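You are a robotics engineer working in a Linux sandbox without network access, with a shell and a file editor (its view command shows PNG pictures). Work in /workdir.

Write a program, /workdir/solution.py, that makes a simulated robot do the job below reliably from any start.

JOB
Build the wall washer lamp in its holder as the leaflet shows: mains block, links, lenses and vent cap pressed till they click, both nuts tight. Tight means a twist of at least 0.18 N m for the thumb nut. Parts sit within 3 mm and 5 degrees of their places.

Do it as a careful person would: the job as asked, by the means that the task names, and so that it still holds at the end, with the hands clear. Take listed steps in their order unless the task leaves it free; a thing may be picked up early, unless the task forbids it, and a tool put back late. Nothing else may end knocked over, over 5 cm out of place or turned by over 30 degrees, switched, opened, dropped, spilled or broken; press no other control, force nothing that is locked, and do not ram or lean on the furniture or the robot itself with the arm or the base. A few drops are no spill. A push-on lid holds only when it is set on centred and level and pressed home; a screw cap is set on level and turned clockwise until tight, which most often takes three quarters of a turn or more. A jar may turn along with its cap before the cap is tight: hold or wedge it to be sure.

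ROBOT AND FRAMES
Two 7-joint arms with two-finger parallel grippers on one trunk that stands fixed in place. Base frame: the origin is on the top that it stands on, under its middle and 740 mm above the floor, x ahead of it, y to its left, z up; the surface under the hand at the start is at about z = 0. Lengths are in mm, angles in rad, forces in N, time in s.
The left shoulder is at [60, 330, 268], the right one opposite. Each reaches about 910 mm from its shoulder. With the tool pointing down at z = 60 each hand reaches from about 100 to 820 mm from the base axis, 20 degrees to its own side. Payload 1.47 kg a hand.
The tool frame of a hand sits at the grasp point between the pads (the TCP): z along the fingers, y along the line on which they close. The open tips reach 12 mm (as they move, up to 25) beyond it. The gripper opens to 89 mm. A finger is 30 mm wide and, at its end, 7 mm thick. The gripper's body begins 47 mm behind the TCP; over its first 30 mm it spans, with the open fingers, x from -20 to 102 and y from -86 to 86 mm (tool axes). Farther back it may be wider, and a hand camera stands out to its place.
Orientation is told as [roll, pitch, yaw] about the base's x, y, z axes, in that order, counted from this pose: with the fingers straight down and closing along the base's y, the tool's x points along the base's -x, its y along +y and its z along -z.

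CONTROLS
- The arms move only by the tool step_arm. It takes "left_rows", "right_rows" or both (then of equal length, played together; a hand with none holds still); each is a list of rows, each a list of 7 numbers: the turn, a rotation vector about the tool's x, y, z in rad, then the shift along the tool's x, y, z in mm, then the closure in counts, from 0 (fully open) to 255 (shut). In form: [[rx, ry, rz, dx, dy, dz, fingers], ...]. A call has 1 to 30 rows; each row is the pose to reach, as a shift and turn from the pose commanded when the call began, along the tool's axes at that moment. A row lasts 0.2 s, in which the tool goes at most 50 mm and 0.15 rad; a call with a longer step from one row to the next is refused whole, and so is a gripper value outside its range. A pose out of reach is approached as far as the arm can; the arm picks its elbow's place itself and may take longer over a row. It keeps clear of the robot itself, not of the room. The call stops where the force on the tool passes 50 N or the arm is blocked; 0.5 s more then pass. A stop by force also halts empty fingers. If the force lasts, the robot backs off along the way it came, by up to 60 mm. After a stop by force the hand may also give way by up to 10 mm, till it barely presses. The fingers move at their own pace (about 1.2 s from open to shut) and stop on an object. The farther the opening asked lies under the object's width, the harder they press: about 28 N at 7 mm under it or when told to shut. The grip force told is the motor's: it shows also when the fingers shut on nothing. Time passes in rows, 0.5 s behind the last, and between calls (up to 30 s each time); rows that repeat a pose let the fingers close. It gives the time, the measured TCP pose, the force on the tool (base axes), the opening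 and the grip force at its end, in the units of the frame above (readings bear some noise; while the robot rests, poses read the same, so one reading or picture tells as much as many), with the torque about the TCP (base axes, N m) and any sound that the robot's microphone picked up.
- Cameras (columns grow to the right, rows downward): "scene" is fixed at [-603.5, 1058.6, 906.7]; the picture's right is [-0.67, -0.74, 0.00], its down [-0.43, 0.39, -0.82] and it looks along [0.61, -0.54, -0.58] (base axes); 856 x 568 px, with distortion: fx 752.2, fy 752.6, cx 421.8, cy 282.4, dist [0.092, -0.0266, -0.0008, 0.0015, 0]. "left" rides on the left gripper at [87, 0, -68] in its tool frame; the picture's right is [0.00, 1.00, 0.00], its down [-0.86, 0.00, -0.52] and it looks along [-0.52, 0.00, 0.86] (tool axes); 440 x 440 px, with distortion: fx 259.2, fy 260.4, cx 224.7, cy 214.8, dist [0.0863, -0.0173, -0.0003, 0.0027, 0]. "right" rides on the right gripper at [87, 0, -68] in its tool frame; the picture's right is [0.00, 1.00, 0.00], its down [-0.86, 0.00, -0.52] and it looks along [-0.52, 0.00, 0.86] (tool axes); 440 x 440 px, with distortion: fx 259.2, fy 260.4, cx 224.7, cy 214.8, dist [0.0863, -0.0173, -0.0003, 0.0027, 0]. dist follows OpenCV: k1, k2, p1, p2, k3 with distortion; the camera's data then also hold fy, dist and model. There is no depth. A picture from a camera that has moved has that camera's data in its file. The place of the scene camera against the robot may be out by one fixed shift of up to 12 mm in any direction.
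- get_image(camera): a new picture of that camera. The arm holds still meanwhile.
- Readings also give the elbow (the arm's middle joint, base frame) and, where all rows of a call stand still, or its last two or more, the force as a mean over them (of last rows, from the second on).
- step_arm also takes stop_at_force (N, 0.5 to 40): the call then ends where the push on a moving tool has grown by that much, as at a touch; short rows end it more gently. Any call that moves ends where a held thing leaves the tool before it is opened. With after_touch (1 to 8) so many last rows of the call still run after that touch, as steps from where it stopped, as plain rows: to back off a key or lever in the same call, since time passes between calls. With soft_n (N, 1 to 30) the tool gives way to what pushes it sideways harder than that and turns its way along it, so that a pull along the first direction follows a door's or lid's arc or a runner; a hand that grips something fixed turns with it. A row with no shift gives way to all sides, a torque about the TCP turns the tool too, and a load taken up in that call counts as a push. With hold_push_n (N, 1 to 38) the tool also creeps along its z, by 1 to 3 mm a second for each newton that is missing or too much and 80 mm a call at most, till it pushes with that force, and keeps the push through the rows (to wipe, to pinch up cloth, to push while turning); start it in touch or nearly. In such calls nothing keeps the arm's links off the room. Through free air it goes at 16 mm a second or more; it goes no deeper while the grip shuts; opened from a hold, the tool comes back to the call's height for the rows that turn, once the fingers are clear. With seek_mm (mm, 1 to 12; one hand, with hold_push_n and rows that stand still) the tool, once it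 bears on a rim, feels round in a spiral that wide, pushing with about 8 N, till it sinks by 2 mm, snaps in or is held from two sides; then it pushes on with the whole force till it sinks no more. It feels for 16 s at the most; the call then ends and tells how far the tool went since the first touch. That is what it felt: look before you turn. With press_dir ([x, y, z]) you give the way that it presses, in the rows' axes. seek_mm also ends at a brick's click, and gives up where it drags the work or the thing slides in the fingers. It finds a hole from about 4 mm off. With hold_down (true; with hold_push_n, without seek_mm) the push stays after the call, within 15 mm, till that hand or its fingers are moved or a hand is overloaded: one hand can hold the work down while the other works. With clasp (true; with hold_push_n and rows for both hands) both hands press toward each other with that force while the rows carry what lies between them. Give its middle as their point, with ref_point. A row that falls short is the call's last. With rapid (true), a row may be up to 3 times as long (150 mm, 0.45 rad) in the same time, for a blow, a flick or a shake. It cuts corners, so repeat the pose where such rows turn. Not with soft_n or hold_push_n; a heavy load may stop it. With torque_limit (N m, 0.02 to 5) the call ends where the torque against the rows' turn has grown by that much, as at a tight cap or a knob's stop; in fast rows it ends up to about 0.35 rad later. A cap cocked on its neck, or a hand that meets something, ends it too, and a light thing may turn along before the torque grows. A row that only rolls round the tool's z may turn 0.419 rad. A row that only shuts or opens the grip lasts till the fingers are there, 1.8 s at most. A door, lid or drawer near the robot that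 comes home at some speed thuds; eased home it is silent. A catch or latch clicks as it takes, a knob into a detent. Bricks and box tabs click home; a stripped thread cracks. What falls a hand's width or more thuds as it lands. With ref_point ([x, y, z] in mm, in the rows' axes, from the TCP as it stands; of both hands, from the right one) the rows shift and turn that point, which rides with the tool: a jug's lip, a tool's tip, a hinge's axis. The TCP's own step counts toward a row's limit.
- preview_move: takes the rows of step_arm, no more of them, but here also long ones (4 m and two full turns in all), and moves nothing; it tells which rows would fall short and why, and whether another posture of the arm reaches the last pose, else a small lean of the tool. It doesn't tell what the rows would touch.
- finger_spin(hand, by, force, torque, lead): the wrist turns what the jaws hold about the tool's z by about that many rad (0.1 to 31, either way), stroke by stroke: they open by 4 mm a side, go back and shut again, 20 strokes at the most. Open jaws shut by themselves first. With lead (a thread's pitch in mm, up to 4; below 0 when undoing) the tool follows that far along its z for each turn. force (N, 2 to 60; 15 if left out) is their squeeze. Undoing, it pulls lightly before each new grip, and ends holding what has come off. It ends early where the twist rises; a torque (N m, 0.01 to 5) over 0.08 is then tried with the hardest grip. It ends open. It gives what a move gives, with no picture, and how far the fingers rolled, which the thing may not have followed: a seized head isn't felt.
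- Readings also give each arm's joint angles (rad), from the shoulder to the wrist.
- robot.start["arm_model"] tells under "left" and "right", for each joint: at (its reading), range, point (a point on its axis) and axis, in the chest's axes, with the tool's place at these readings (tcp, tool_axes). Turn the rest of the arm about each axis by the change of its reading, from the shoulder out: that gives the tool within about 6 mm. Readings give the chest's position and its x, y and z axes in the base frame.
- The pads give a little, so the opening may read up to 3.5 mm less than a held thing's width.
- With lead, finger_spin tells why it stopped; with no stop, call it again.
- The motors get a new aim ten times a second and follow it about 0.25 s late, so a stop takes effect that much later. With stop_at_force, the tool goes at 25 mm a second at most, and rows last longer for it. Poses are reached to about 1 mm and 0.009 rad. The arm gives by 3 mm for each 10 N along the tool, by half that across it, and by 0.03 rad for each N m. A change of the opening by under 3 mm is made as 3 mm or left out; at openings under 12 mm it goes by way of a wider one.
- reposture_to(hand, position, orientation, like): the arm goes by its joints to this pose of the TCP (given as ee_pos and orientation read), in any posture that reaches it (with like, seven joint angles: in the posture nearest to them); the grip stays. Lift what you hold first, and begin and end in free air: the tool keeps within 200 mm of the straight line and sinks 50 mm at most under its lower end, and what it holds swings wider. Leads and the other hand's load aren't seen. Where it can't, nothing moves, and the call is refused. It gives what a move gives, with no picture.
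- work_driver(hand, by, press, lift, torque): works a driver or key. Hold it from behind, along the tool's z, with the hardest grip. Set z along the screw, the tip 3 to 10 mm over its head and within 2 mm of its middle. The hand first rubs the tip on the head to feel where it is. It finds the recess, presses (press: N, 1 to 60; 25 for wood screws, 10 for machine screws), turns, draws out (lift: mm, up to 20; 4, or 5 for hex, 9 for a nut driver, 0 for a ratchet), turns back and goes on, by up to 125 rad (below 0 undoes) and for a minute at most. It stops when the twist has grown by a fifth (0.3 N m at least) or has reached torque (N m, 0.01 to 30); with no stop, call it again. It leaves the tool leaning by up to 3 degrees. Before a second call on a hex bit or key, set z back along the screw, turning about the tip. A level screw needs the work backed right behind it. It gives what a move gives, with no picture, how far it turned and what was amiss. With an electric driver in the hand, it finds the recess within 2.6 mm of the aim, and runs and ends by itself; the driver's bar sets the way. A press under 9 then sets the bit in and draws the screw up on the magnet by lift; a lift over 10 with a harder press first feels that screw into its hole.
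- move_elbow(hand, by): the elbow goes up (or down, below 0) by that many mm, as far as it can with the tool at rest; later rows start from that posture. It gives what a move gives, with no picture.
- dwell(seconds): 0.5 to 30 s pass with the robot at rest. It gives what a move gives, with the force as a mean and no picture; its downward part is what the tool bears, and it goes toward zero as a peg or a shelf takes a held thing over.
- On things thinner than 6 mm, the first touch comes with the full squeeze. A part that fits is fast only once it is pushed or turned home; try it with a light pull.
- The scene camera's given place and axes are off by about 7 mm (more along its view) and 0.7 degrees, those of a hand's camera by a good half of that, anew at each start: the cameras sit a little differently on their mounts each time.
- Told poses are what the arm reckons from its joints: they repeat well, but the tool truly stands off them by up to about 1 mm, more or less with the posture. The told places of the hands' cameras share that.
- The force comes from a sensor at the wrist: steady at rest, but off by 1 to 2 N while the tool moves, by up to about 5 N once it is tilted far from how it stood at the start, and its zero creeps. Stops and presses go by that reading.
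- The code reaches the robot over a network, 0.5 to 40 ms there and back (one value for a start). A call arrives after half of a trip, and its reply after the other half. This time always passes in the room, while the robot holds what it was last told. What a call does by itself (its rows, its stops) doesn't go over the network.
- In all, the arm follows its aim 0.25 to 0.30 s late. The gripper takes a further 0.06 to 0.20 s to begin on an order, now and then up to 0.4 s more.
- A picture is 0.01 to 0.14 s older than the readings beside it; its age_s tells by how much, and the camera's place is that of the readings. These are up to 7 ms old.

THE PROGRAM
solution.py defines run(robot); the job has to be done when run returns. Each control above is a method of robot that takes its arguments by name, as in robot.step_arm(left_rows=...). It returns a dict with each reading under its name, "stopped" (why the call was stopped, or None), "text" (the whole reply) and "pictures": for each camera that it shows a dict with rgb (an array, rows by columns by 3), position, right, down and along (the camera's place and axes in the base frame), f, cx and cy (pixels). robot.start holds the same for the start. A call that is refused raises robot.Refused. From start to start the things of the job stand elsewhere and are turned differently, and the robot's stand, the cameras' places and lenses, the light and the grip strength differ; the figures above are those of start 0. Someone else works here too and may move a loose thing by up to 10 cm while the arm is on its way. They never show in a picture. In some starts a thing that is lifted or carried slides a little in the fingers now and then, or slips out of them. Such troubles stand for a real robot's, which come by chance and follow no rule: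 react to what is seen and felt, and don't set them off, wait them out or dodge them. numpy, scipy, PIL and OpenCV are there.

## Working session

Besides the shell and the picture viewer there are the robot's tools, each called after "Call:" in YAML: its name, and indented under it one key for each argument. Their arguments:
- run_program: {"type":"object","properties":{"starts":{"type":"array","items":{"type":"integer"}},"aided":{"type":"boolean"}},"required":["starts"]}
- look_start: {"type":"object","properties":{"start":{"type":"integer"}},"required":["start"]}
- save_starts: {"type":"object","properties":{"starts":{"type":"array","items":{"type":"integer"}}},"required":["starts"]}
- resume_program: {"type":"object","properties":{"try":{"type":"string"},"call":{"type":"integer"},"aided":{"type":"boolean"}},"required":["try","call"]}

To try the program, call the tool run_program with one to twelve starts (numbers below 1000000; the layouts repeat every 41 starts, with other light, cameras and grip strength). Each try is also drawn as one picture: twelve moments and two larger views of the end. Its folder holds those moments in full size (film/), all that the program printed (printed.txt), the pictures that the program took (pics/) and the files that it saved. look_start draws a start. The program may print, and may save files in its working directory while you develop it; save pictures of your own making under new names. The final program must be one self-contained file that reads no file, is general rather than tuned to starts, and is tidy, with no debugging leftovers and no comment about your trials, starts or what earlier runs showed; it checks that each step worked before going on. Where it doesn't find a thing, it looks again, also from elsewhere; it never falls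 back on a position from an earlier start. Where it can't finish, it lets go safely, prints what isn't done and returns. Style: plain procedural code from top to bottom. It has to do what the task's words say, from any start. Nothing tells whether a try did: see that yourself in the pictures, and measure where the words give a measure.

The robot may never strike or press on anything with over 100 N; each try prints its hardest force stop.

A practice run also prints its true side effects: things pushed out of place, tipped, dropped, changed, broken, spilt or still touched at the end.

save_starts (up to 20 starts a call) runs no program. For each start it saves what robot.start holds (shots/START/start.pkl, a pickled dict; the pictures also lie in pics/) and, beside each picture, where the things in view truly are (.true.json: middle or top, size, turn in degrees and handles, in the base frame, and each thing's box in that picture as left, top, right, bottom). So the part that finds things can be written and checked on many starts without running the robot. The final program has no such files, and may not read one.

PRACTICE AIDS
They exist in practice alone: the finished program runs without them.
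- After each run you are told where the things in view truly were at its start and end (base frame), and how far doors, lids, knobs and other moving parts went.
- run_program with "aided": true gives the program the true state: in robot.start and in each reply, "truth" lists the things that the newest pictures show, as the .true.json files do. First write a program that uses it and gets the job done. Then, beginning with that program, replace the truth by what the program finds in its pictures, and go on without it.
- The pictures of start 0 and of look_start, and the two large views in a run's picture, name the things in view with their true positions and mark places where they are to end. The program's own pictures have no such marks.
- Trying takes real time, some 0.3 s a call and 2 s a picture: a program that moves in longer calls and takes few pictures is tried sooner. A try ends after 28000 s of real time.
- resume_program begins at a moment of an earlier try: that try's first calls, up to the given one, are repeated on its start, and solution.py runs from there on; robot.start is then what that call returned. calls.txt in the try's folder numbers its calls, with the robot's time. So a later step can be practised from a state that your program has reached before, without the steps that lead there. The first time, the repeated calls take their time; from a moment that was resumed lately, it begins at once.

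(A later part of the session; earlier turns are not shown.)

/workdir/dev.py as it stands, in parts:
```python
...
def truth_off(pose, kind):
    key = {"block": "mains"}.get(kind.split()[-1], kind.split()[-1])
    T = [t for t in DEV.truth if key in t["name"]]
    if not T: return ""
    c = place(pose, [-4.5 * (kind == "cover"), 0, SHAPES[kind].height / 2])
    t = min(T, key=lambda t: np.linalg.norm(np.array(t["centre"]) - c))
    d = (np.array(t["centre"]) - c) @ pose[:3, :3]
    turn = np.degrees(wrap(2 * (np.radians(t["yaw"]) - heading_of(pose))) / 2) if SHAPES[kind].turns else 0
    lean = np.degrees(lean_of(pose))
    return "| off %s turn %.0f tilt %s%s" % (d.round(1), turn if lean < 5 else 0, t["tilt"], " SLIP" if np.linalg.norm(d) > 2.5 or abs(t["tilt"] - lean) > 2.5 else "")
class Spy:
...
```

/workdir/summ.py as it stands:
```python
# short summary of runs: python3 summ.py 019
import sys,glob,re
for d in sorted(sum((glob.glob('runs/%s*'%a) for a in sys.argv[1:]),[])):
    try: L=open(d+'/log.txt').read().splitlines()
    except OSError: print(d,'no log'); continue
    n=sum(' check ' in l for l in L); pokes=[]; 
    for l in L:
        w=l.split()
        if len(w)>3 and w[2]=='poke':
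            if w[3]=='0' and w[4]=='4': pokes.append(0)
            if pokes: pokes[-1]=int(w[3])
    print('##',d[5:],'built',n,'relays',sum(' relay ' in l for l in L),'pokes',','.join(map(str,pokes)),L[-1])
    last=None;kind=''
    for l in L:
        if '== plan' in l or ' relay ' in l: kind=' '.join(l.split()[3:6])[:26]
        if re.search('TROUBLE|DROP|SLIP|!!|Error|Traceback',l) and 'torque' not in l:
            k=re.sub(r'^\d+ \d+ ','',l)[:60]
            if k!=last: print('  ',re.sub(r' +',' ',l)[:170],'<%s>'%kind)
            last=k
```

Call:
run_program:
  starts: [0,1,2,4,5,6,7,8,9,10,11,12]
  aided: true

```text
start 0: the program ran to its end; ended at 1404 s after 764 calls; force stops 0; side effects: none; picture: runs/022_start0/film.png
truly, at the start (base frame, mm): led driver middle [213.0, 584.0, 11.0], turned -165.0 degrees; led module middle [334.0, 586.0, 7.0], turned -68.0 degrees; reflector middle [184.0, -90.0, 10.0], turned -18.0 degrees; led module middle [493.0, 589.0, 7.0], turned 137.0 degrees; reflector middle [173.0, -2.0, 10.0], turned 174.0 degrees; led module middle [195.0, 427.0, 7.0], turned 174.0 degrees; reflector middle [467.0, -93.0, 10.0], turned 117.0 degrees; lamp cover middle [426.0, 157.0, 26.0], turned -98.0 degrees; mains block middle [421.0, 647.0, 9.0], turned -56.0 degrees; bridge link middle [486.0, 437.0, 7.0], turned 60.0 degrees; collimator lens middle [364.0, -65.0, 8.0], turned -46.0 degrees; bridge link middle [192.0, 705.0, 7.0], turned 158.0 degrees; collimator lens middle [579.0, -212.0, 8.0], turned -3.0 degrees; bridge link middle [463.0, 722.0, 7.0], turned -81.0 degrees; collimator lens middle [84.0, -215.0, 8.0], turned -158.0 degrees; thumb nut middle [280.0, -227.0, 9.0], turned 61.0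 degrees
truly, at the end (base frame, mm): lamp cover middle [286.0, 203.0, 49.0], turned -90.0 degrees; collimator lens middle [286.0, 220.0, 57.0], turned -90.0 degrees; thumb nut middle [285.0, 52.0, 75.0], turned 13.0 degrees; thumb nut middle [285.0, 348.0, 75.0], turned 62.0 degrees; vent cap middle [286.0, 289.0, 74.0], turned -147.0 degrees

start 1: the program ran to its end; ended at 1976 s after 1379 calls; force stops 0; side effects: none; picture: runs/022_start1/film.png
truly, at the start (base frame, mm): led driver middle [193.0, 447.0, 11.0], turned -18.0 degrees; led module middle [208.0, 238.0, 7.0], turned 48.0 degrees; reflector middle [281.0, -231.0, 10.0], turned 153.0 degrees; led module middle [118.0, 121.0, 7.0], turned -35.0 degrees; reflector middle [505.0, -351.0, 10.0], turned 13.0 degrees; led module middle [385.0, 274.0, 7.0], turned -155.0 degrees; reflector middle [145.0, -41.0, 10.0], turned 7.0 degrees; lamp cover middle [434.0, 46.0, 26.0], turned 94.0 degrees; mains block middle [259.0, 537.0, 9.0], turned -65.0 degrees; bridge link middle [296.0, 259.0, 7.0], turned 73.0 degrees; collimator lens middle [435.0, -262.0, 8.0], turned -104.0 degrees; bridge link middle [350.0, 179.0, 7.0], turned -20.0 degrees; collimator lens middle [427.0, -330.0, 8.0], turned -74.0 degrees; bridge link middle [475.0, 398.0, 7.0], turned 158.0 degrees; collimator lens middle [217.0, -520.0, 8.0], turned -148.0 degrees; thumb nut middle [308.0, -374.0, 9.0], turned 68.0 degrees
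truly, at the end (base frame, mm): lamp cover middle [286.0, 5.0, 49.0], turned -90.0 degrees; collimator lens middle [285.0, -105.0, 57.0], turned -12.0 degrees; collimator lens middle [285.0, -43.0, 57.0], turned 17.0 degrees; collimator lens middle [286.0, 20.0, 57.0], turned -11.0 degrees; thumb nut middle [285.0, 149.0, 75.0], turned 141.0 degrees; thumb nut middle [285.0, -147.0, 75.0], turned -119.0 degrees; vent cap middle [286.0, 91.0, 74.0], turned 65.0 degrees

start 2: the program ran to its end; ended at 87 s after 73 calls; force stops 0; side effects: none; picture: runs/022_start2/film.png
truly, at the start (base frame, mm): led driver middle [483.0, 588.0, 11.0], turned 11.0 degrees; led module middle [157.0, 497.0, 7.0], turned -39.0 degrees; reflector middle [267.0, -17.0, 10.0], turned -121.0 degrees; led module middle [183.0, 679.0, 7.0], turned 99.0 degrees; reflector middle [90.0, 94.0, 10.0], turned -93.0 degrees; led module middle [239.0, 535.0, 7.0], turned 88.0 degrees; reflector middle [502.0, -85.0, 10.0], turned 170.0 degrees; lamp cover middle [448.0, 278.0, 26.0], turned -83.0 degrees; mains block middle [492.0, 724.0, 9.0], turned -111.0 degrees; bridge link middle [317.0, 521.0, 7.0], turned -117.0 degrees; collimator lens middle [121.0, 7.0, 8.0], turned 35.0 degrees; bridge link middle [292.0, 639.0, 7.0], turned -24.0 degrees; collimator lens middle [184.0, -156.0, 8.0], turned -150.0 degrees; bridge link middle [70.0, 557.0, 7.0], turned -133.0 degrees; collimator lens middle [413.0, 28.0, 8.0], turned 142.0 degrees; thumb nut middle [483.0, 48.0, 9.0], turned 143.0 degrees
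truly, at the end (base frame, mm): led driver middle [483.0, 588.0, 11.0], turned 11.0 degrees; led module middle [157.0, 497.0, 7.0], turned -39.0 degrees; reflector middle [267.0, -17.0, 10.0], turned -121.0 degrees; led module middle [183.0, 679.0, 7.0], turned 99.0 degrees; reflector middle [90.0, 94.0, 10.0], turned -93.0 degrees; led module middle [239.0, 535.0, 7.0], turned 88.0 degrees; reflector middle [502.0, -85.0, 10.0], turned 170.0 degrees; lamp cover middle [448.0, 278.0, 26.0], turned -83.0 degrees; mains block middle [492.0, 724.0, 9.0], turned -111.0 degrees; bridge link middle [317.0, 521.0, 7.0], turned -117.0 degrees; collimator lens middle [121.0, 7.0, 8.0], turned 35.0 degrees; bridge link middle [292.0, 639.0, 7.0], turned -24.0 degrees; collimator lens middle [184.0, -156.0, 8.0], turned -150.0 degrees; bridge link middle [70.0, 557.0, 7.0], turned -133.0 degrees; collimator lens middle [413.0, 28.0, 8.0], turned 142.0 degrees; thumb nut middle [154.0, 201.0, 9.0], turned 43.0 degrees
Not finished: the left camera does not see the lamp's dots.

start 4: the program ran to its end; ended at 548 s after 389 calls; force stops 0; side effects: none; picture: runs/022_start4/film.png
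truly, at the start (base frame, mm): led driver middle [131.0, 147.0, 11.0], turned 19.0 degrees; led module middle [287.0, 527.0, 7.0], turned -106.0 degrees; reflector middle [77.0, -201.0, 10.0], turned 16.0 degrees; led module middle [357.0, 562.0, 7.0], turned 97.0 degrees; reflector middle [181.0, -66.0, 10.0], turned 26.0 degrees; led module middle [408.0, 362.0, 7.0], turned -170.0 degrees; reflector middle [293.0, -171.0, 10.0], turned 66.0 degrees; lamp cover middle [428.0, 133.0, 26.0], turned -77.0 degrees; mains block middle [549.0, 386.0, 9.0], turned 3.0 degrees; bridge link middle [192.0, 334.0, 7.0], turned -146.0 degrees; collimator lens middle [113.0, -29.0, 8.0], turned -104.0 degrees; bridge link middle [113.0, 264.0, 7.0], turned 128.0 degrees; collimator lens middle [617.0, -159.0, 8.0], turned -74.0 degrees; bridge link middle [375.0, 454.0, 7.0], turned 90.0 degrees; collimator lens middle [270.0, -257.0, 8.0], turned -83.0 degrees; thumb nut middle [119.0, 79.0, 9.0], turned 133.0 degrees
truly, at the end (base frame, mm): led driver middle [286.0, 181.0, 35.0], turned -91.0 degrees; led module middle [286.0, 120.0, 31.0], turned 90.0 degrees; reflector middle [77.0, -201.0, 10.0], turned 16.0 degrees; led module middle [286.0, 57.0, 31.0], turned -90.0 degrees; reflector middle [181.0, -66.0, 10.0], turned 26.0 degrees; led module middle [286.0, -5.0, 31.0], turned 90.0 degrees; reflector middle [293.0, -171.0, 10.0], turned 66.0 degrees; lamp cover middle [428.0, 133.0, 26.0], turned -77.0 degrees; mains block middle [285.0, 224.0, 33.0], turned -90.0 degrees; bridge link middle [285.0, 88.0, 40.0], turned 90.0 degrees; collimator lens middle [113.0, -29.0, 8.0], turned -104.0 degrees; bridge link middle [113.0, 264.0, 7.0], turned 128.0 degrees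; collimator lens middle [617.0, -159.0, 8.0], turned -74.0 degrees; bridge link middle [285.0, 150.0, 40.0], turned -90.0 degrees; collimator lens middle [270.0, -257.0, 8.0], turned -83.0 degrees; thumb nut middle [188.0, 15.0, 9.0], turned 140.0 degrees
Not finished: the link could not be built in.

start 5: the program ran to its end; ended at 1448 s after 830 calls; force stops 0; side effects: none; picture: runs/022_start5/film.png
truly, at the start (base frame, mm): led driver middle [123.0, 521.0, 11.0], turned -62.0 degrees; led module middle [590.0, 611.0, 7.0], turned 110.0 degrees; reflector middle [426.0, -209.0, 10.0], turned -29.0 degrees; led module middle [455.0, 642.0, 7.0], turned 65.0 degrees; reflector middle [160.0, 221.0, 10.0], turned -174.0 degrees; led module middle [423.0, 552.0, 7.0], turned -11.0 degrees; reflector middle [186.0, 95.0, 10.0], turned -71.0 degrees; lamp cover middle [420.0, 322.0, 26.0], turned -78.0 degrees; mains block middle [192.0, 747.0, 9.0], turned 153.0 degrees; bridge link middle [98.0, 459.0, 7.0], turned -100.0 degrees; collimator lens middle [433.0, -78.0, 8.0], turned 118.0 degrees; bridge link middle [425.0, 797.0, 7.0], turned -23.0 degrees; collimator lens middle [550.0, -114.0, 8.0], turned -151.0 degrees; bridge link middle [333.0, 666.0, 7.0], turned 0.0 degrees; collimator lens middle [330.0, -14.0, 8.0], turned 136.0 degrees; thumb nut middle [290.0, -73.0, 9.0], turned 80.0 degrees
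truly, at the end (base frame, mm): lamp cover middle [285.0, 304.0, 49.0], turned -90.0 degrees; collimator lens middle [286.0, 194.0, 57.0], turned 73.0 degrees; collimator lens middle [285.0, 318.0, 57.0], turned 119.0 degrees; collimator lens middle [286.0, 256.0, 57.0], turned 91.0 degrees; thumb nut middle [286.0, 152.0, 75.0], turned 41.0 degrees; thumb nut middle [285.0, 448.0, 75.0], turned 0.0 degrees; vent cap middle [285.0, 390.0, 74.0], turned -55.0 degrees

start 6: the program ran to its end; ended at 833 s after 614 calls; force stops 0; side effects: none; picture: runs/022_start6/film.png
truly, at the start (base frame, mm): led driver middle [142.0, 233.0, 11.0], turned -69.0 degrees; reflector middle [135.0, -109.0, 10.0], turned 155.0 degrees; led module middle [350.0, 478.0, 7.0], turned -109.0 degrees; reflector middle [84.0, -188.0, 10.0], turned -36.0 degrees; led module middle [139.0, 94.0, 7.0], turned 113.0 degrees; reflector middle [548.0, -139.0, 10.0], turned -106.0 degrees; lamp cover middle [405.0, 92.0, 26.0], turned -83.0 degrees; mains block middle [553.0, 518.0, 9.0], turned -161.0 degrees; bridge link middle [394.0, 358.0, 7.0], turned -138.0 degrees; collimator lens middle [405.0, -252.0, 8.0], turned 102.0 degrees; bridge link middle [327.0, 365.0, 7.0], turned -95.0 degrees; collimator lens middle [207.0, -146.0, 8.0], turned 151.0 degrees; bridge link middle [338.0, 319.0, 7.0], turned 16.0 degrees; collimator lens middle [231.0, -325.0, 8.0], turned 26.0 degrees; thumb nut middle [351.0, -158.0, 9.0], turned -22.0 degrees; thumb nut middle [417.0, -168.0, 9.0], turned -111.0 degrees
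truly, at the end (base frame, mm): led driver middle [285.0, 181.0, 35.0], turned -89.0 degrees; led module middle [285.0, 120.0, 31.0], turned 91.0 degrees; reflector middle [285.0, 56.0, 43.0], turned -179.0 degrees; led module middle [286.0, 57.0, 31.0], turned 90.0 degrees; reflector middle [285.0, -5.0, 43.0], turned 8.0 degrees; led module middle [285.0, -5.0, 31.0], turned 91.0 degrees; reflector middle [285.0, 120.0, 43.0], turned -39.0 degrees; lamp cover middle [405.0, 92.0, 26.0], turned -83.0 degrees; mains block middle [285.0, 225.0, 33.0], turned 91.0 degrees; bridge link middle [285.0, 151.0, 40.0], turned 91.0 degrees; collimator lens middle [285.0, 120.0, 57.0], turned 170.0 degrees; bridge link middle [285.0, 89.0, 40.0], turned 90.0 degrees; collimator lens middle [285.0, 56.0, 57.0], turned 130.0 degrees; bridge link middle [285.0, 27.0, 40.0], turned 91.0 degrees; collimator lens middle [285.0, -5.0, 57.0], turned 27.0 degrees; thumb nut middle [351.0, -158.0, 9.0], turned -22.0 degrees
Not finished: the cover could not be built in.

start 7: the program ran to its end; ended at 1322 s after 720 calls; force stops 0; side effects: none; picture: runs/022_start7/film.png
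truly, at the start (base frame, mm): led driver middle [289.0, 591.0, 11.0], turned -74.0 degrees; led module middle [171.0, 577.0, 7.0], turned 28.0 degrees; reflector middle [444.0, -89.0, 10.0], turned -45.0 degrees; led module middle [513.0, 599.0, 7.0], turned -138.0 degrees; reflector middle [129.0, 117.0, 10.0], turned -148.0 degrees; led module middle [77.0, 599.0, 7.0], turned -129.0 degrees; reflector middle [117.0, 13.0, 10.0], turned 50.0 degrees; lamp cover middle [432.0, 328.0, 26.0], turned -79.0 degrees; mains block middle [453.0, 751.0, 9.0], turned -67.0 degrees; bridge link middle [466.0, 523.0, 7.0], turned 10.0 degrees; collimator lens middle [443.0, 91.0, 8.0], turned -133.0 degrees; bridge link middle [123.0, 441.0, 7.0], turned -27.0 degrees; collimator lens middle [573.0, -98.0, 8.0], turned 32.0 degrees; bridge link middle [266.0, 753.0, 7.0], turned -110.0 degrees; collimator lens middle [396.0, -7.0, 8.0], turned -87.0 degrees; thumb nut middle [338.0, 71.0, 9.0], turned -174.0 degrees
truly, at the end (base frame, mm): lamp cover middle [284.0, 304.0, 49.0], turned -90.0 degrees; collimator lens middle [285.0, 320.0, 57.0], turned 160.0 degrees; collimator lens middle [284.0, 257.0, 57.0], turned -35.0 degrees; collimator lens middle [285.0, 195.0, 57.0], turned -131.0 degrees; thumb nut middle [285.0, 153.0, 75.0], turned 116.0 degrees; thumb nut middle [284.0, 449.0, 75.0], turned -43.0 degrees; vent cap middle [284.0, 390.0, 74.0], turned -74.0 degrees

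start 8: the program ran to its end; ended at 1353 s after 740 calls; force stops 0; side effects: none; picture: runs/022_start8/film.png
truly, at the start (base frame, mm): led driver middle [458.0, 484.0, 11.0], turned -96.0 degrees; led module middle [448.0, 596.0, 7.0], turned -19.0 degrees; reflector middle [47.0, -147.0, 10.0], turned -103.0 degrees; led module middle [424.0, 360.0, 7.0], turned -80.0 degrees; reflector middle [271.0, -346.0, 10.0], turned 150.0 degrees; led module middle [301.0, 370.0, 7.0], turned 35.0 degrees; reflector middle [171.0, 128.0, 10.0], turned 31.0 degrees; lamp cover middle [410.0, 138.0, 26.0], turned -82.0 degrees; mains block middle [193.0, 502.0, 9.0], turned -18.0 degrees; collimator lens middle [116.0, 49.0, 8.0], turned 73.0 degrees; bridge link middle [69.0, 196.0, 7.0], turned -64.0 degrees; collimator lens middle [433.0, -173.0, 8.0], turned 71.0 degrees; bridge link middle [359.0, 474.0, 7.0], turned -74.0 degrees; collimator lens middle [249.0, -218.0, 8.0], turned -101.0 degrees; thumb nut middle [345.0, -141.0, 9.0], turned 165.0 degrees; thumb nut middle [280.0, -138.0, 9.0], turned -35.0 degrees
truly, at the end (base frame, mm): lamp cover middle [284.0, 103.0, 49.0], turned -90.0 degrees; collimator lens middle [285.0, 57.0, 57.0], turned 96.0 degrees; collimator lens middle [284.0, 119.0, 57.0], turned 138.0 degrees; collimator lens middle [283.0, -6.0, 57.0], turned -123.0 degrees; thumb nut middle [284.0, -49.0, 75.0], turned -17.0 degrees; thumb nut middle [284.0, 247.0, 75.0], turned -79.0 degrees; vent cap middle [284.0, 189.0, 74.0], turned -57.0 degrees

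start 9: the program ran to its end; ended at 541 s after 398 calls; force stops 0; side effects: none; picture: runs/022_start9/film.png
truly, at the start (base frame, mm): led driver middle [557.0, 384.0, 11.0], turned -59.0 degrees; led module middle [448.0, 562.0, 7.0], turned -28.0 degrees; reflector middle [183.0, -59.0, 10.0], turned -88.0 degrees; led module middle [439.0, 429.0, 7.0], turned -62.0 degrees; reflector middle [341.0, -299.0, 10.0], turned 122.0 degrees; led module middle [134.0, 94.0, 7.0], turned 25.0 degrees; reflector middle [117.0, -153.0, 10.0], turned -43.0 degrees; lamp cover middle [406.0, 125.0, 26.0], turned -75.0 degrees; mains block middle [345.0, 586.0, 9.0], turned 157.0 degrees; bridge link middle [131.0, 207.0, 7.0], turned -62.0 degrees; collimator lens middle [116.0, -33.0, 8.0], turned -15.0 degrees; bridge link middle [56.0, 207.0, 7.0], turned 22.0 degrees; collimator lens middle [268.0, -164.0, 8.0], turned -89.0 degrees; collimator lens middle [432.0, -144.0, 8.0], turned 78.0 degrees; thumb nut middle [462.0, -239.0, 9.0], turned 107.0 degrees; thumb nut middle [478.0, -308.0, 9.0], turned 58.0 degrees
truly, at the end (base frame, mm): led driver middle [286.0, 180.0, 35.0], turned -90.0 degrees; led module middle [286.0, 119.0, 31.0], turned -90.0 degrees; reflector middle [183.0, -59.0, 10.0], turned -88.0 degrees; led module middle [286.0, 57.0, 31.0], turned -90.0 degrees; reflector middle [341.0, -299.0, 10.0], turned 122.0 degrees; led module middle [286.0, -6.0, 31.0], turned -90.0 degrees; reflector middle [117.0, -153.0, 10.0], turned -43.0 degrees; lamp cover middle [406.0, 125.0, 26.0], turned -75.0 degrees; mains block middle [286.0, 224.0, 33.0], turned 90.0 degrees; bridge link middle [286.0, 150.0, 40.0],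 turned -90.0 degrees; collimator lens middle [116.0, -33.0, 8.0], turned -15.0 degrees; bridge link middle [286.0, 88.0, 40.0], turned -90.0 degrees; collimator lens middle [268.0, -164.0, 8.0], turned -89.0 degrees; bridge link middle [84.0, 423.0, 7.0], turned -104.0 degrees; collimator lens middle [432.0, -144.0, 8.0], turned 78.0 degrees; thumb nut middle [462.0, -239.0, 9.0], turned 107.0 degrees
Not finished: the link could not be built in.

start 10: the program ran to its end; ended at 88 s after 73 calls; force stops 0; side effects: none; picture: runs/022_start10/film.png
truly, at the start (base frame, mm): led driver middle [154.0, 731.0, 11.0], turned -31.0 degrees; led module middle [322.0, 696.0, 7.0], turned -52.0 degrees; reflector middle [467.0, -81.0, 10.0], turned -155.0 degrees; led module middle [201.0, 523.0, 7.0], turned -100.0 degrees; reflector middle [259.0, -31.0, 10.0], turned 68.0 degrees; led module middle [369.0, 574.0, 7.0], turned 136.0 degrees; reflector middle [118.0, 207.0, 10.0], turned 89.0 degrees; lamp cover middle [384.0, 232.0, 26.0], turned 85.0 degrees; mains block middle [445.0, 500.0, 9.0], turned -145.0 degrees; collimator lens middle [75.0, -223.0, 8.0], turned -135.0 degrees; bridge link middle [307.0, 357.0, 7.0], turned 2.0 degrees; collimator lens middle [71.0, -95.0, 8.0], turned 132.0 degrees; bridge link middle [322.0, 470.0, 7.0], turned 136.0 degrees; collimator lens middle [2.0, 101.0, 8.0], turned 48.0 degrees; thumb nut middle [340.0, -24.0, 9.0], turned 105.0 degrees; thumb nut middle [203.0, -121.0, 9.0], turned -39.0 degrees
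truly, at the end (base frame, mm): led driver middle [154.0, 731.0, 11.0], turned -31.0 degrees; led module middle [322.0, 696.0, 7.0], turned -52.0 degrees; reflector middle [467.0, -81.0, 10.0], turned -155.0 degrees; led module middle [201.0, 523.0, 7.0], turned -100.0 degrees; reflector middle [259.0, -31.0, 10.0], turned 68.0 degrees; led module middle [369.0, 574.0, 7.0], turned 136.0 degrees; reflector middle [118.0, 207.0, 10.0], turned 89.0 degrees; lamp cover middle [384.0, 232.0, 26.0], turned 85.0 degrees; mains block middle [445.0, 500.0, 9.0], turned -145.0 degrees; collimator lens middle [75.0, -223.0, 8.0], turned -135.0 degrees; collimator lens middle [71.0, -95.0, 8.0], turned 132.0 degrees; collimator lens middle [2.0, 101.0, 8.0], turned 48.0 degrees; thumb nut middle [340.0, -24.0, 9.0], turned 105.0 degrees; thumb nut middle [203.0, -121.0, 9.0], turned -39.0 degrees; vent cap middle [339.0, -208.0, 8.0], turned 170.0 degrees; finned lamp base middle [235.0, 250.0, 44.0], turned -90.0 degrees
Not finished: the driver could not be built in.

start 11: the program ran to its end; ended at 996 s after 719 calls; force stops 0; side effects: none; picture: runs/022_start11/film.png
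truly, at the start (base frame, mm): led driver middle [220.0, 220.0, 11.0], turned 159.0 degrees; led module middle [490.0, 104.0, 7.0], turned -50.0 degrees; reflector middle [552.0, -564.0, 10.0], turned -80.0 degrees; led module middle [406.0, 164.0, 7.0], turned 65.0 degrees; reflector middle [345.0, -549.0, 10.0], turned 41.0 degrees; led module middle [81.0, -151.0, 7.0], turned -73.0 degrees; reflector middle [454.0, -504.0, 10.0], turned -94.0 degrees; lamp cover middle [397.0, -104.0, 26.0], turned -91.0 degrees; mains block middle [134.0, 40.0, 9.0], turned -13.0 degrees; bridge link middle [195.0, 140.0, 7.0], turned 165.0 degrees; collimator lens middle [164.0, -169.0, 8.0], turned -114.0 degrees; bridge link middle [451.0, 298.0, 7.0], turned -174.0 degrees; collimator lens middle [403.0, -435.0, 8.0], turned 116.0 degrees; bridge link middle [276.0, 305.0, 7.0], turned 67.0 degrees; collimator lens middle [169.0, -252.0, 8.0], turned -177.0 degrees; thumb nut middle [174.0, -637.0, 9.0], turned -135.0 degrees
truly, at the end (base frame, mm): led driver middle [284.0, -121.0, 35.0], turned -90.0 degrees; led module middle [285.0, -181.0, 31.0], turned -90.0 degrees; reflector middle [285.0, -181.0, 43.0], turned 55.0 degrees; led module middle [285.0, -243.0, 31.0], turned 90.0 degrees; reflector middle [285.0, -243.0, 43.0], turned 176.0 degrees; led module middle [285.0, -305.0, 31.0], turned 90.0 degrees; reflector middle [285.0, -305.0, 43.0], turned 18.0 degrees; lamp cover middle [397.0, -104.0, 26.0], turned -91.0 degrees; mains block middle [285.0, -76.0, 33.0], turned -90.0 degrees; bridge link middle [285.0, -274.0, 40.0], turned 90.0 degrees; collimator lens middle [285.0, -305.0, 57.0], turned -91.0 degrees; bridge link middle [285.0, -150.0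, 40.0], turned 90.0 degrees; collimator lens middle [285.0, -181.0, 57.0], turned -132.0 degrees; bridge link middle [285.0, -212.0, 40.0], turned 90.0 degrees; collimator lens middle [285.0, -243.0, 57.0], turned -154.0 degrees; thumb nut middle [178.0, -438.0, 9.0], turned 51.0 degrees
Not finished: the cover could not be built in.

start 12: the program ran to its end; ended at 1316 s after 724 calls; force stops 0; side effects: none; picture: runs/022_start12/film.png
truly, at the start (base frame, mm): led driver middle [176.0, 452.0, 11.0], turned 179.0 degrees; led module middle [597.0, 545.0, 7.0], turned 110.0 degrees; reflector middle [451.0, 13.0, 10.0], turned -15.0 degrees; led module middle [306.0, 435.0, 7.0], turned -12.0 degrees; reflector middle [312.0, -108.0, 10.0], turned -39.0 degrees; led module middle [47.0, 537.0, 7.0], turned 145.0 degrees; reflector middle [375.0, -16.0, 10.0], turned 56.0 degrees; lamp cover middle [429.0, 278.0, 26.0], turned -104.0 degrees; mains block middle [440.0, 597.0, 9.0], turned 13.0 degrees; bridge link middle [383.0, 629.0, 7.0], turned 60.0 degrees; collimator lens middle [229.0, -27.0, 8.0], turned 61.0 degrees; bridge link middle [266.0, 607.0, 7.0], turned 146.0 degrees; collimator lens middle [347.0, -184.0, 8.0], turned -85.0 degrees; bridge link middle [371.0, 503.0, 7.0], turned -77.0 degrees; collimator lens middle [127.0, 211.0, 8.0], turned 130.0 degrees; thumb nut middle [414.0, -117.0, 9.0], turned -45.0 degrees
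truly, at the end (base frame, mm): lamp cover middle [286.0, 204.0, 49.0], turned -90.0 degrees; collimator lens middle [286.0, 157.0, 57.0], turned 39.0 degrees; collimator lens middle [286.0, 218.0, 57.0], turned -108.0 degrees; collimator lens middle [285.0, 96.0, 57.0], turned 108.0 degrees; thumb nut middle [285.0, 52.0, 75.0], turned -112.0 degrees; thumb nut middle [285.0, 348.0, 75.0], turned -49.0 degrees; vent cap middle [286.0, 290.0, 74.0], turned -28.0 degrees
```

```bash
cd /workdir && python3 summ.py 022 | cut -c1-200
```

```text
## 022_start0 built 18 relays 5 pokes 1,0,0,0,0,0,0,0,0,0,0,0,0,0,0,0,0,0 764 1404 end real 930
   508 709 TROUBLE the lens has been moved <lens right [>
   566 793 TROUBLE the lens is not where it was <lens right [>
   734 1356 check [ 2.38 -0.62 0. ] 0.68 0.94 | off [ 2.6 -0.5 0.6] turn 0 tilt 0 SLIP <plan nut right>
## 022_start1 built 18 relays 5 pokes 0,27,0,0,0,0,29,0,29,0,0,0,0,0,0,0,0,0,0,0 1379 1976 end real 1342
   724 853 TROUBLE the link does not go into its seat <plan link right>
   765 911 TROUBLE no room for the fingers at the link <link left [351.88>
   1016 1191 TROUBLE the link does not go into its seat <plan link left>
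   1237 1469 looked cover [433.11 49.66] (([434.1 48.09] 0.00 0.99 | off [2.4 0.3 0.8] turn -1 tilt 0 SLIP)) () <plan cover right>
   1243 1477 gripped 58.40 24.90 [-0.45 -0.07 0.54] 0.41 [ 4.05 -0. 2.51] 0.97 | off [2.4 1.4 0.7] turn -0 tilt 0 SLIP <plan cover right>
   1296 1712 looked nut [ 188.53 -253.55] (([ 191.55 -255.03] 0.00 0.77 | off [ 93.4 404. 66. ] turn 0 tilt 0 SLIP)) (0.77) <nut right [>
   1304 1723 gripped 25.70 23.00 [-0. -0.02 -0.2 ] 0.58 [-0.28 0. 0.25] 0.52 | off [ 93.3 403.8 67.5] turn 0 tilt 0 SLIP <nut right [>
   1323 1751 looked nut [ 268.1 -244.14] (([ 266.35 -243.5 ] 0.00 0.64 | off [-358.8 160.2 66. ] turn 0 tilt 0 SLIP)) (0.64) <plan nut left>
   1331 1759 gripped 26.10 22.30 [-0.21 -0.36 -1.3 ] 0.89 [-1.72 0. -1.67] 0.04 | off [-358.5 160.3 66.7] turn 0 tilt 0 SLIP <plan nut left>
   1335 1764 hover 0.87 [ 1.05 -0. 0.5 ] 0.44 | off [-297.2 -0.3 -31.8] turn 0 tilt 0 SLIP <plan nut left>
   1350 1938 check [-1.4 -0.53 0. ] 0.72 0.96 | off [-297.4 -0.6 0.6] turn 0 tilt 0 SLIP <plan nut left>
## 022_start10 built 0 relays 0 pokes  73 88 end real 353
   73 88 TROUBLE the driver is out of reach <>
## 022_start11 built 14 relays 3 pokes 1,0,0,0,0,0,0,0,0,0,0,0,0,0 719 996 end real 679
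   589 830 TROUBLE the cover is not where it was <plan cover right>
## 022_start12 built 18 relays 3 pokes 0,0,0,0,0,0,0,0,0,0,0,0,0,0,0,2,0,0 724 1316 end real 895
   621 864 looked nut [591.26 -70.45] (([591.4 -70.65] 0.00 0.66 | off [ 92.7 158.2 0. ] turn 0 tilt 0 SLIP)) (0.66) <plan nut left>
   629 878 gripped 26.10 26.90 [ 0.33 -0.3 -0.2 ] 0.91 [-1.67 -0. -1.44] 0.48 | off [ 92.5 158.6 0.5] turn 0 tilt 0 SLIP <plan nut left>
   635 889 hover 0.82 [-0.78 0. -0.66] 0.79 | off [ 465.7 127.8 -100.8] turn 0 tilt 0 SLIP <plan nut left>
   654 1063 check [ 1.16 -1.13 0. ] 0.62 1.00 | off [466.6 128.7 -65.4] turn 0 tilt 0 SLIP <plan nut left>
## 022_start2 built 0 relays 0 pokes  73 87 end real 67
## 022_start4 built 7 relays 5 pokes 0,0,0,0,0,0,0 389 548 end real 465
   107 167 TROUBLE the driver lies otherwise than it seemed <plan driver right>
   315 450 TROUBLE the left hand has no place to look at the link from <link left [112.39>
   330 468 TROUBLE the right hand has no free way <link right [112.39>
   389 548 TROUBLE the link is out of reach <plan link left>
## 022_start5 built 18 relays 3 pokes 1,3,0,0,0,11,0,0,0,0,0,0,0,0,0,1,1,0 830 1448 end real 991
   247 360 TROUBLE the blue module has been moved <plan blue module>
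   257 373 TROUBLE the blue module is not where it was <plan blue module>
   726 996 looked nut [159.2 -80.1] (([160.58 -82.09] 0.00 0.60 | off [ -41.1 -123.1 0. ] turn 0 tilt 0 SLIP)) (0.60) <plan nut left>
   733 1008 gripped 25.70 27.20 [ 0.28 -0.04 -0.2 ] 0.85 [-2.09 -0. -1.83] 0.18 | off [ -41. -123.1 -0.5] turn 0 tilt 0 SLIP <plan nut left>
   738 1017 hover 0.81 [-0.22 -0. 0.19] 0.18 | off [522. 3.3 -98.4] turn 0 tilt 0 SLIP <plan nut left>
   761 1192 check [ 2.01 -1.88 0. ] 0.79 0.93 | off [522.9 3.1 -65.4] turn 0 tilt 0 SLIP <plan nut left>
   798 1396 check [-1.77 0.88 0. ] 0.75 0.98 | off [-2.2 1.3 0.6] turn 0 tilt 0 SLIP <plan nut left>
## 022_start6 built 14 relays 5 pokes 6,0,0,0,0,0,2,0,0,0,0,0,0,0 614 833 end real 637
   255 354 looked blue module [137.77 94.95] (([137.95 96.53] 0.00 0.61 | off [ 2.7 -0.1 0. ] turn -1 tilt 0 SLIP)) (0.61) <plan blue module>
   263 362 gripped 42.00 23.90 [ 0.3 0.31 -0.54] 0.57 [ 2.29 -0. 0.8 ] 1.72 | off [ 2.7 0.2 -0. ] turn 0 tilt 0 SLIP <plan blue module>
   268 367 hover 0.55 [0.55 0. 0.43] 0.00 | off [2.9 0.6 0.7] turn 0 tilt 0 SLIP <plan blue module>
   350 476 check [ 1.72 -0.8 0. ] 0.85 0.98 | off [2.4 0.8 0. ] turn -1 tilt 0 SLIP <plan link left>
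   597 810 gripped 37.40 27.30 [-0.08 0.42 -0.61] 0.71 [ 3.67 -0. 2.07] 3.68 | off [ 2.7 -0.4 -0. ] turn 0 tilt 0 SLIP <plan lens left>
   614 833 TROUBLE the cover is out of reach <plan lens left>
## 022_start7 built 18 relays 3 pokes 1,2,0,0,0,0,0,0,0,0,0,0,0,0,0,0,0,0 720 1322 end real 914
   613 860 !! step_arm () stopped in row 5 (left hand): the held thing left the tool; the commanded pose is now the measured one <plan nut left>
   613 860 DROP nut [253.7 -26.3 94.8] 16.80 stopped in row 5 (left hand): the held thing left the tool; the commanded pose is now the measured one <plan nut left>
   613 860 TROUBLE the nut left the fingers <plan nut left>
## 022_start8 built 18 relays 4 pokes 0,0,0,0,0,0,2,0,0,0,0,0,0,0,0,0,0,0 740 1353 end real 936
   383 533 looked reflector [ 272.44 -346.76] (([ 268.78 -347.26] 0.00 0.67 | off [-0.3 2.5 0. ] turn 0 tilt 0 SLIP)) (0.67) <plan reflector left>
   383 533 TROUBLE the reflector lies otherwise than it seemed <plan reflector left>
   642 878 looked nut [ 278.86 -138.87] (([ 278.76 -139.09] 0.00 0.73 | off [27.1 60.5 0. ] turn 0 tilt 0 SLIP)) (0.73) <plan nut left>
   649 892 gripped 25.90 27.40 [-0.09 -0.38 0.2 ] 0.91 [-1.62 -0. -1.25] 0.00 | off [27. 60.1 0.1] turn 0 tilt 0 SLIP <plan nut left>
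   654 899 hover 0.88 [0.32 0. 0.58] 0.36 | off [386.7 59.1 -98.9] turn 0 tilt 0 SLIP <plan nut left>
   670 1077 check [-2.19 -1.38 0. ] 0.82 0.98 | off [387. 60.3 -65.4] turn 0 tilt 0 SLIP <plan nut left>
## 022_start9 built 7 relays 5 pokes 4,4,0,0,0,0,1 398 541 end real 450
   266 354 TROUBLE the link has been moved <link left [151.66>
   398 541 TROUBLE the link is not where it was <link left [151.99>
   398 541 TROUBLE the left hand has no place to look at the link from <link left [>
   398 541 TROUBLE the link is out of reach <link left [>
```

```bash
cd /workdir && sed -i 's|^    turn = np.degrees(wrap(2 \* (np.radians(t\["yaw"\])|    if np.linalg.norm(d) > 22: return "\| no truth"\n&|' dev.py && sed -i 's|np.linalg.norm(d) > 2.5 or|np.linalg.norm(d) > 3.2 or|' dev.py && grep -vE "checkpoint|straighten|pregrasp" runs/022_start1/log.txt | awk '$3!="poke" || $4<3 || $4>26' | sed -n '4,75p' | cut -c1-170 | sed 's/  */ /g'
```

```text
74 86 relay driver left [192.26 446.55] 29.79 49.00
80 126 looked driver [192.26 446.55] (([192.89 446.6 ] 0.00 0.88 | off [-0. 0.4 0. ] turn 0 tilt 0)) (0.88)
87 135 gripped 48.80 23.60 [0.56 0.09 0.27] 0.62 [-1.77 0. -0.88] 1.19 | off [-0.1 0.4 0. ] turn 0 tilt 0
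92 145 put [-0.1 0.1 0.34] [ 0. 29.79] [-0.41 0.06 0. 2.64 0. 0.96 -0. ]
94 148 == plan driver left [271.86 414.56] 28
97 153 gauge post 0.63 [0.26 0.02 0. ] 
104 163 looked driver [271.86 414.56] (([269.57 420.1 ] 0.00 0.86 | off [0.3 0.4 0. ] turn 0 tilt 0)) (0.86)
111 171 gripped 39.90 23.60 [ 0.41 -0.33 0.84] 0.69 [-2.29 0. -2.22] 4.43 | off [ 0.2 0.1 -0. ] turn -0 tilt 0
116 178 hover 0.65 [-0.5 -0. -0.73] 1.19 | off [0.2 0.5 0.4] turn -0 tilt 0
123 188 poke 0 4 [-0.44 0.17 0.51] -0.07 
126 190 check [-0.17 -0.04 0. ] 0.57 0.99 | off [-0.5 0.3 0. ] turn 0 tilt 0
126 190 == plan mains block left [259. 537.15] 63
129 192 gauge pins 0.71 [-0.18 0.34 0. ] 
133 199 looked mains block [259. 537.15] (([259.35 536.86] 0.00 0.98 | off [0.3 0.3 0. ] turn 0 tilt 0)) (0.98)
140 206 gripped 36.00 22.80 [0.2 0.54 0.66] 0.82 [-0.27 0. 0.08] 1.01 | off [-0.2 -0.1 -0. ] turn 0 tilt 0
146 218 hover 0.96 [ 0.18 -0. -1.84] 1.75 | off [ 0.8 -0.3 -1.6] turn 0 tilt 0
153 228 poke 0 4 [0.4 0.13 3.1 ] 0.33 
154 230 poke 0 10 [0.4 0.33 3.1 ] 0.33 
157 232 poke 1 4 [-0.4 0.03 3.2 ] -0.07 
158 234 poke 1 10 [-0.3 0.13 3.2 ] 0.05 
162 238 poke 2 4 [0.4 0.13 3.2 ] -0.07 
163 240 poke 2 10 [0.4 0.13 3.2 ] -0.07 
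345 424 poke 27 4 [-1.6 -0.37 4.6 ] -0.07 
346 427 poke 27 10 [-1.3 -0.27 2.2 ] -0.07 
347 429 press 12 [284.8 125.4 56. ] 
348 431 press 20 [284.8 125.4 56. ] 
354 442 press 24 [286.3 123.4 67.7] 
355 445 press 32 [286.3 123.6 66.7] heard: snap
357 446 check [-0.78 0.26 0. ] 0.82 1.00 | off [-1.1 -0.1 0. ] turn 0 tilt 0
357 446 relay red module left [208.2 237.57] 29.79 42.00
362 454 looked red module [208.2 237.57] (([207.77 237.51] 0.00 0.71 | off [0.5 0.2 0. ] turn 0 tilt 0)) (0.71)
373 468 gripped 41.90 23.90 [ 0.05 0.38 -0.87] 0.67 [-0.54 0. -0.35] 0.03 | off [ 0.4 -0.9 -0. ] turn 0 tilt 0
379 481 put [0.2 0.3 0.55] [ 0. 29.79] [ 0.81 0.29 0.41 2.33 -0.13 1.07 0.1 ]
381 484 == plan red module left [160.44 48.91] 62
384 486 gauge dot 0.98 [-0.87 -0.01 0. ] 
387 488 looked red module [160.44 48.91] (([160.3 48.03] 0.00 0.85 | off [0.3 0.7 0. ] turn -0 tilt 0)) (0.85)
395 496 gripped 41.90 22.70 [-0.05 0.55 -0.54] 0.80 [-0.71 0. -1.16] 0.80 | off [-0.1 0.3 0. ] turn -0 tilt 0
401 502 hover 0.79 [-0.31 0. -0.14] 0.11 | off [-0.6 -0.2 -0.1] turn -0 tilt 0
408 513 poke 0 4 [0.44 0.53 0.1 ] 0.05 
411 515 check [0.55 0.57 0. ] 0.87 0.83 | off [0.6 0.3 0. ] turn 0 tilt 0
411 515 == plan green module left [117.8 121.43] 12
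414 517 gauge dot 0.98 [-1.06 -0.21 0. ] 
417 520 looked green module [117.8 121.43] (([117.59 121.22] 0.00 0.86 | off [0.5 0.1 0. ] turn 0 tilt 0)) (0.86)
425 529 gripped 41.90 22.70 [-0. -0.1 0.46] 0.64 [0.21 0. 0.05] 0.37 | off [ 0.5 -0.1 -0. ] turn -0 tilt 0
430 534 hover 0.72 [-0.05 0. -0.49] 0.25 | off [ 0.1 -0.5 -0.6] turn -1 tilt 0
432 541 poke 0 4 [ 0.18 -0.23 0.3 ] -0.36 
435 543 check [ 0.8 -0.07 0. ] 0.91 0.90 | off [ 0.8 -0.4 0. ] turn 0 tilt 0
435 543 == plan blue module left [384.81 274.11] 66
438 545 gauge dot 0.98 [-1.04 -0.56 0. ] 
441 549 looked blue module [384.81 274.11] (([384.96 273.63] 0.00 0.82 | off [0.2 0.3 0. ] turn 0 tilt 0)) (0.82)
450 558 gripped 41.90 22.90 [-0.42 -0.05 0.37] 0.73 [-0.5 0. -0.52] 0.48 | off [ 1.1 -0.2 -0. ] turn 0 tilt 0
456 566 hover 0.73 [ 0.03 -0. -0.82] 0.39 | off [ 0.2 0.3 -0. ] turn 0 tilt 1
463 577 poke 0 4 [-0.06 -0.24 0.1 ] -0.18 
466 579 check [ 0.72 -0.49 0. ] 0.94 0.84 | off [ 0.8 -0. 0. ] turn 0 tilt 0
466 579 == plan link left [473.84 396.77] 66
469 582 gauge post 0.93 [-1.38 -0.03 0. ] 
472 585 looked link [473.84 396.77] (([473.86 397.49] 0.00 0.99 | off [0.9 0.9 0. ] turn -0 tilt 0)) (0.99)
480 593 gripped 15.80 22.10 [ 0.27 0.52 -0.15] 0.83 [-0.85 -0. -0.73] 4.00 | off [ 0.3 0.1 -0. ] turn -0 tilt 0
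485 599 hover 0.80 [0.62 0. 0.14] 0.27 | off [0.9 0. 0.4] turn -0 tilt 0
487 605 poke 0 4 [-0.03 0.04 1.61] 0.05 
488 607 press 12 [285. 47.3 63.8] 
489 609 press 20 [284.6 47.6 62.8] heard: snap
492 611 check [ 0.24 -0.24 0. ] 0.86 0.94 | off [0.1 0.3 0. ] turn 0 tilt 0
492 611 == plan link right [295.37 258.91] 54
500 624 gauge post 0.91 [-0.82 -0.41 0. ] 
503 626 looked link [295.37 258.91] (([297.56 258.6 ] 0.00 0.83 | off [ 0.1 -1.6 0. ] turn -1 tilt 0)) (0.83)
512 635 gripped 15.80 25.20 [ 0.37 -0.11 0.25] 0.64 [ 0.74 -0. 1.57] 5.72 | off [ 0.1 -1.5 -0. ] turn 0 tilt 0
516 641 hover 0.49 [-0.05 -0. 0.5 ] 1.69 | off [ 0.2 0.1 -1.3] turn 0 tilt 0
518 646 poke 0 4 [0.98 0.3 7.42] -0.06 
519 648 poke 0 10 [ 0.57 -0.09 3.02] -0.06 
521 650 poke 1 4 [ 0.67 -0.1 2.82] -0.06 
522 651 poke 1 10 [ 0.77 -0.2 2.82] -0.06 
```

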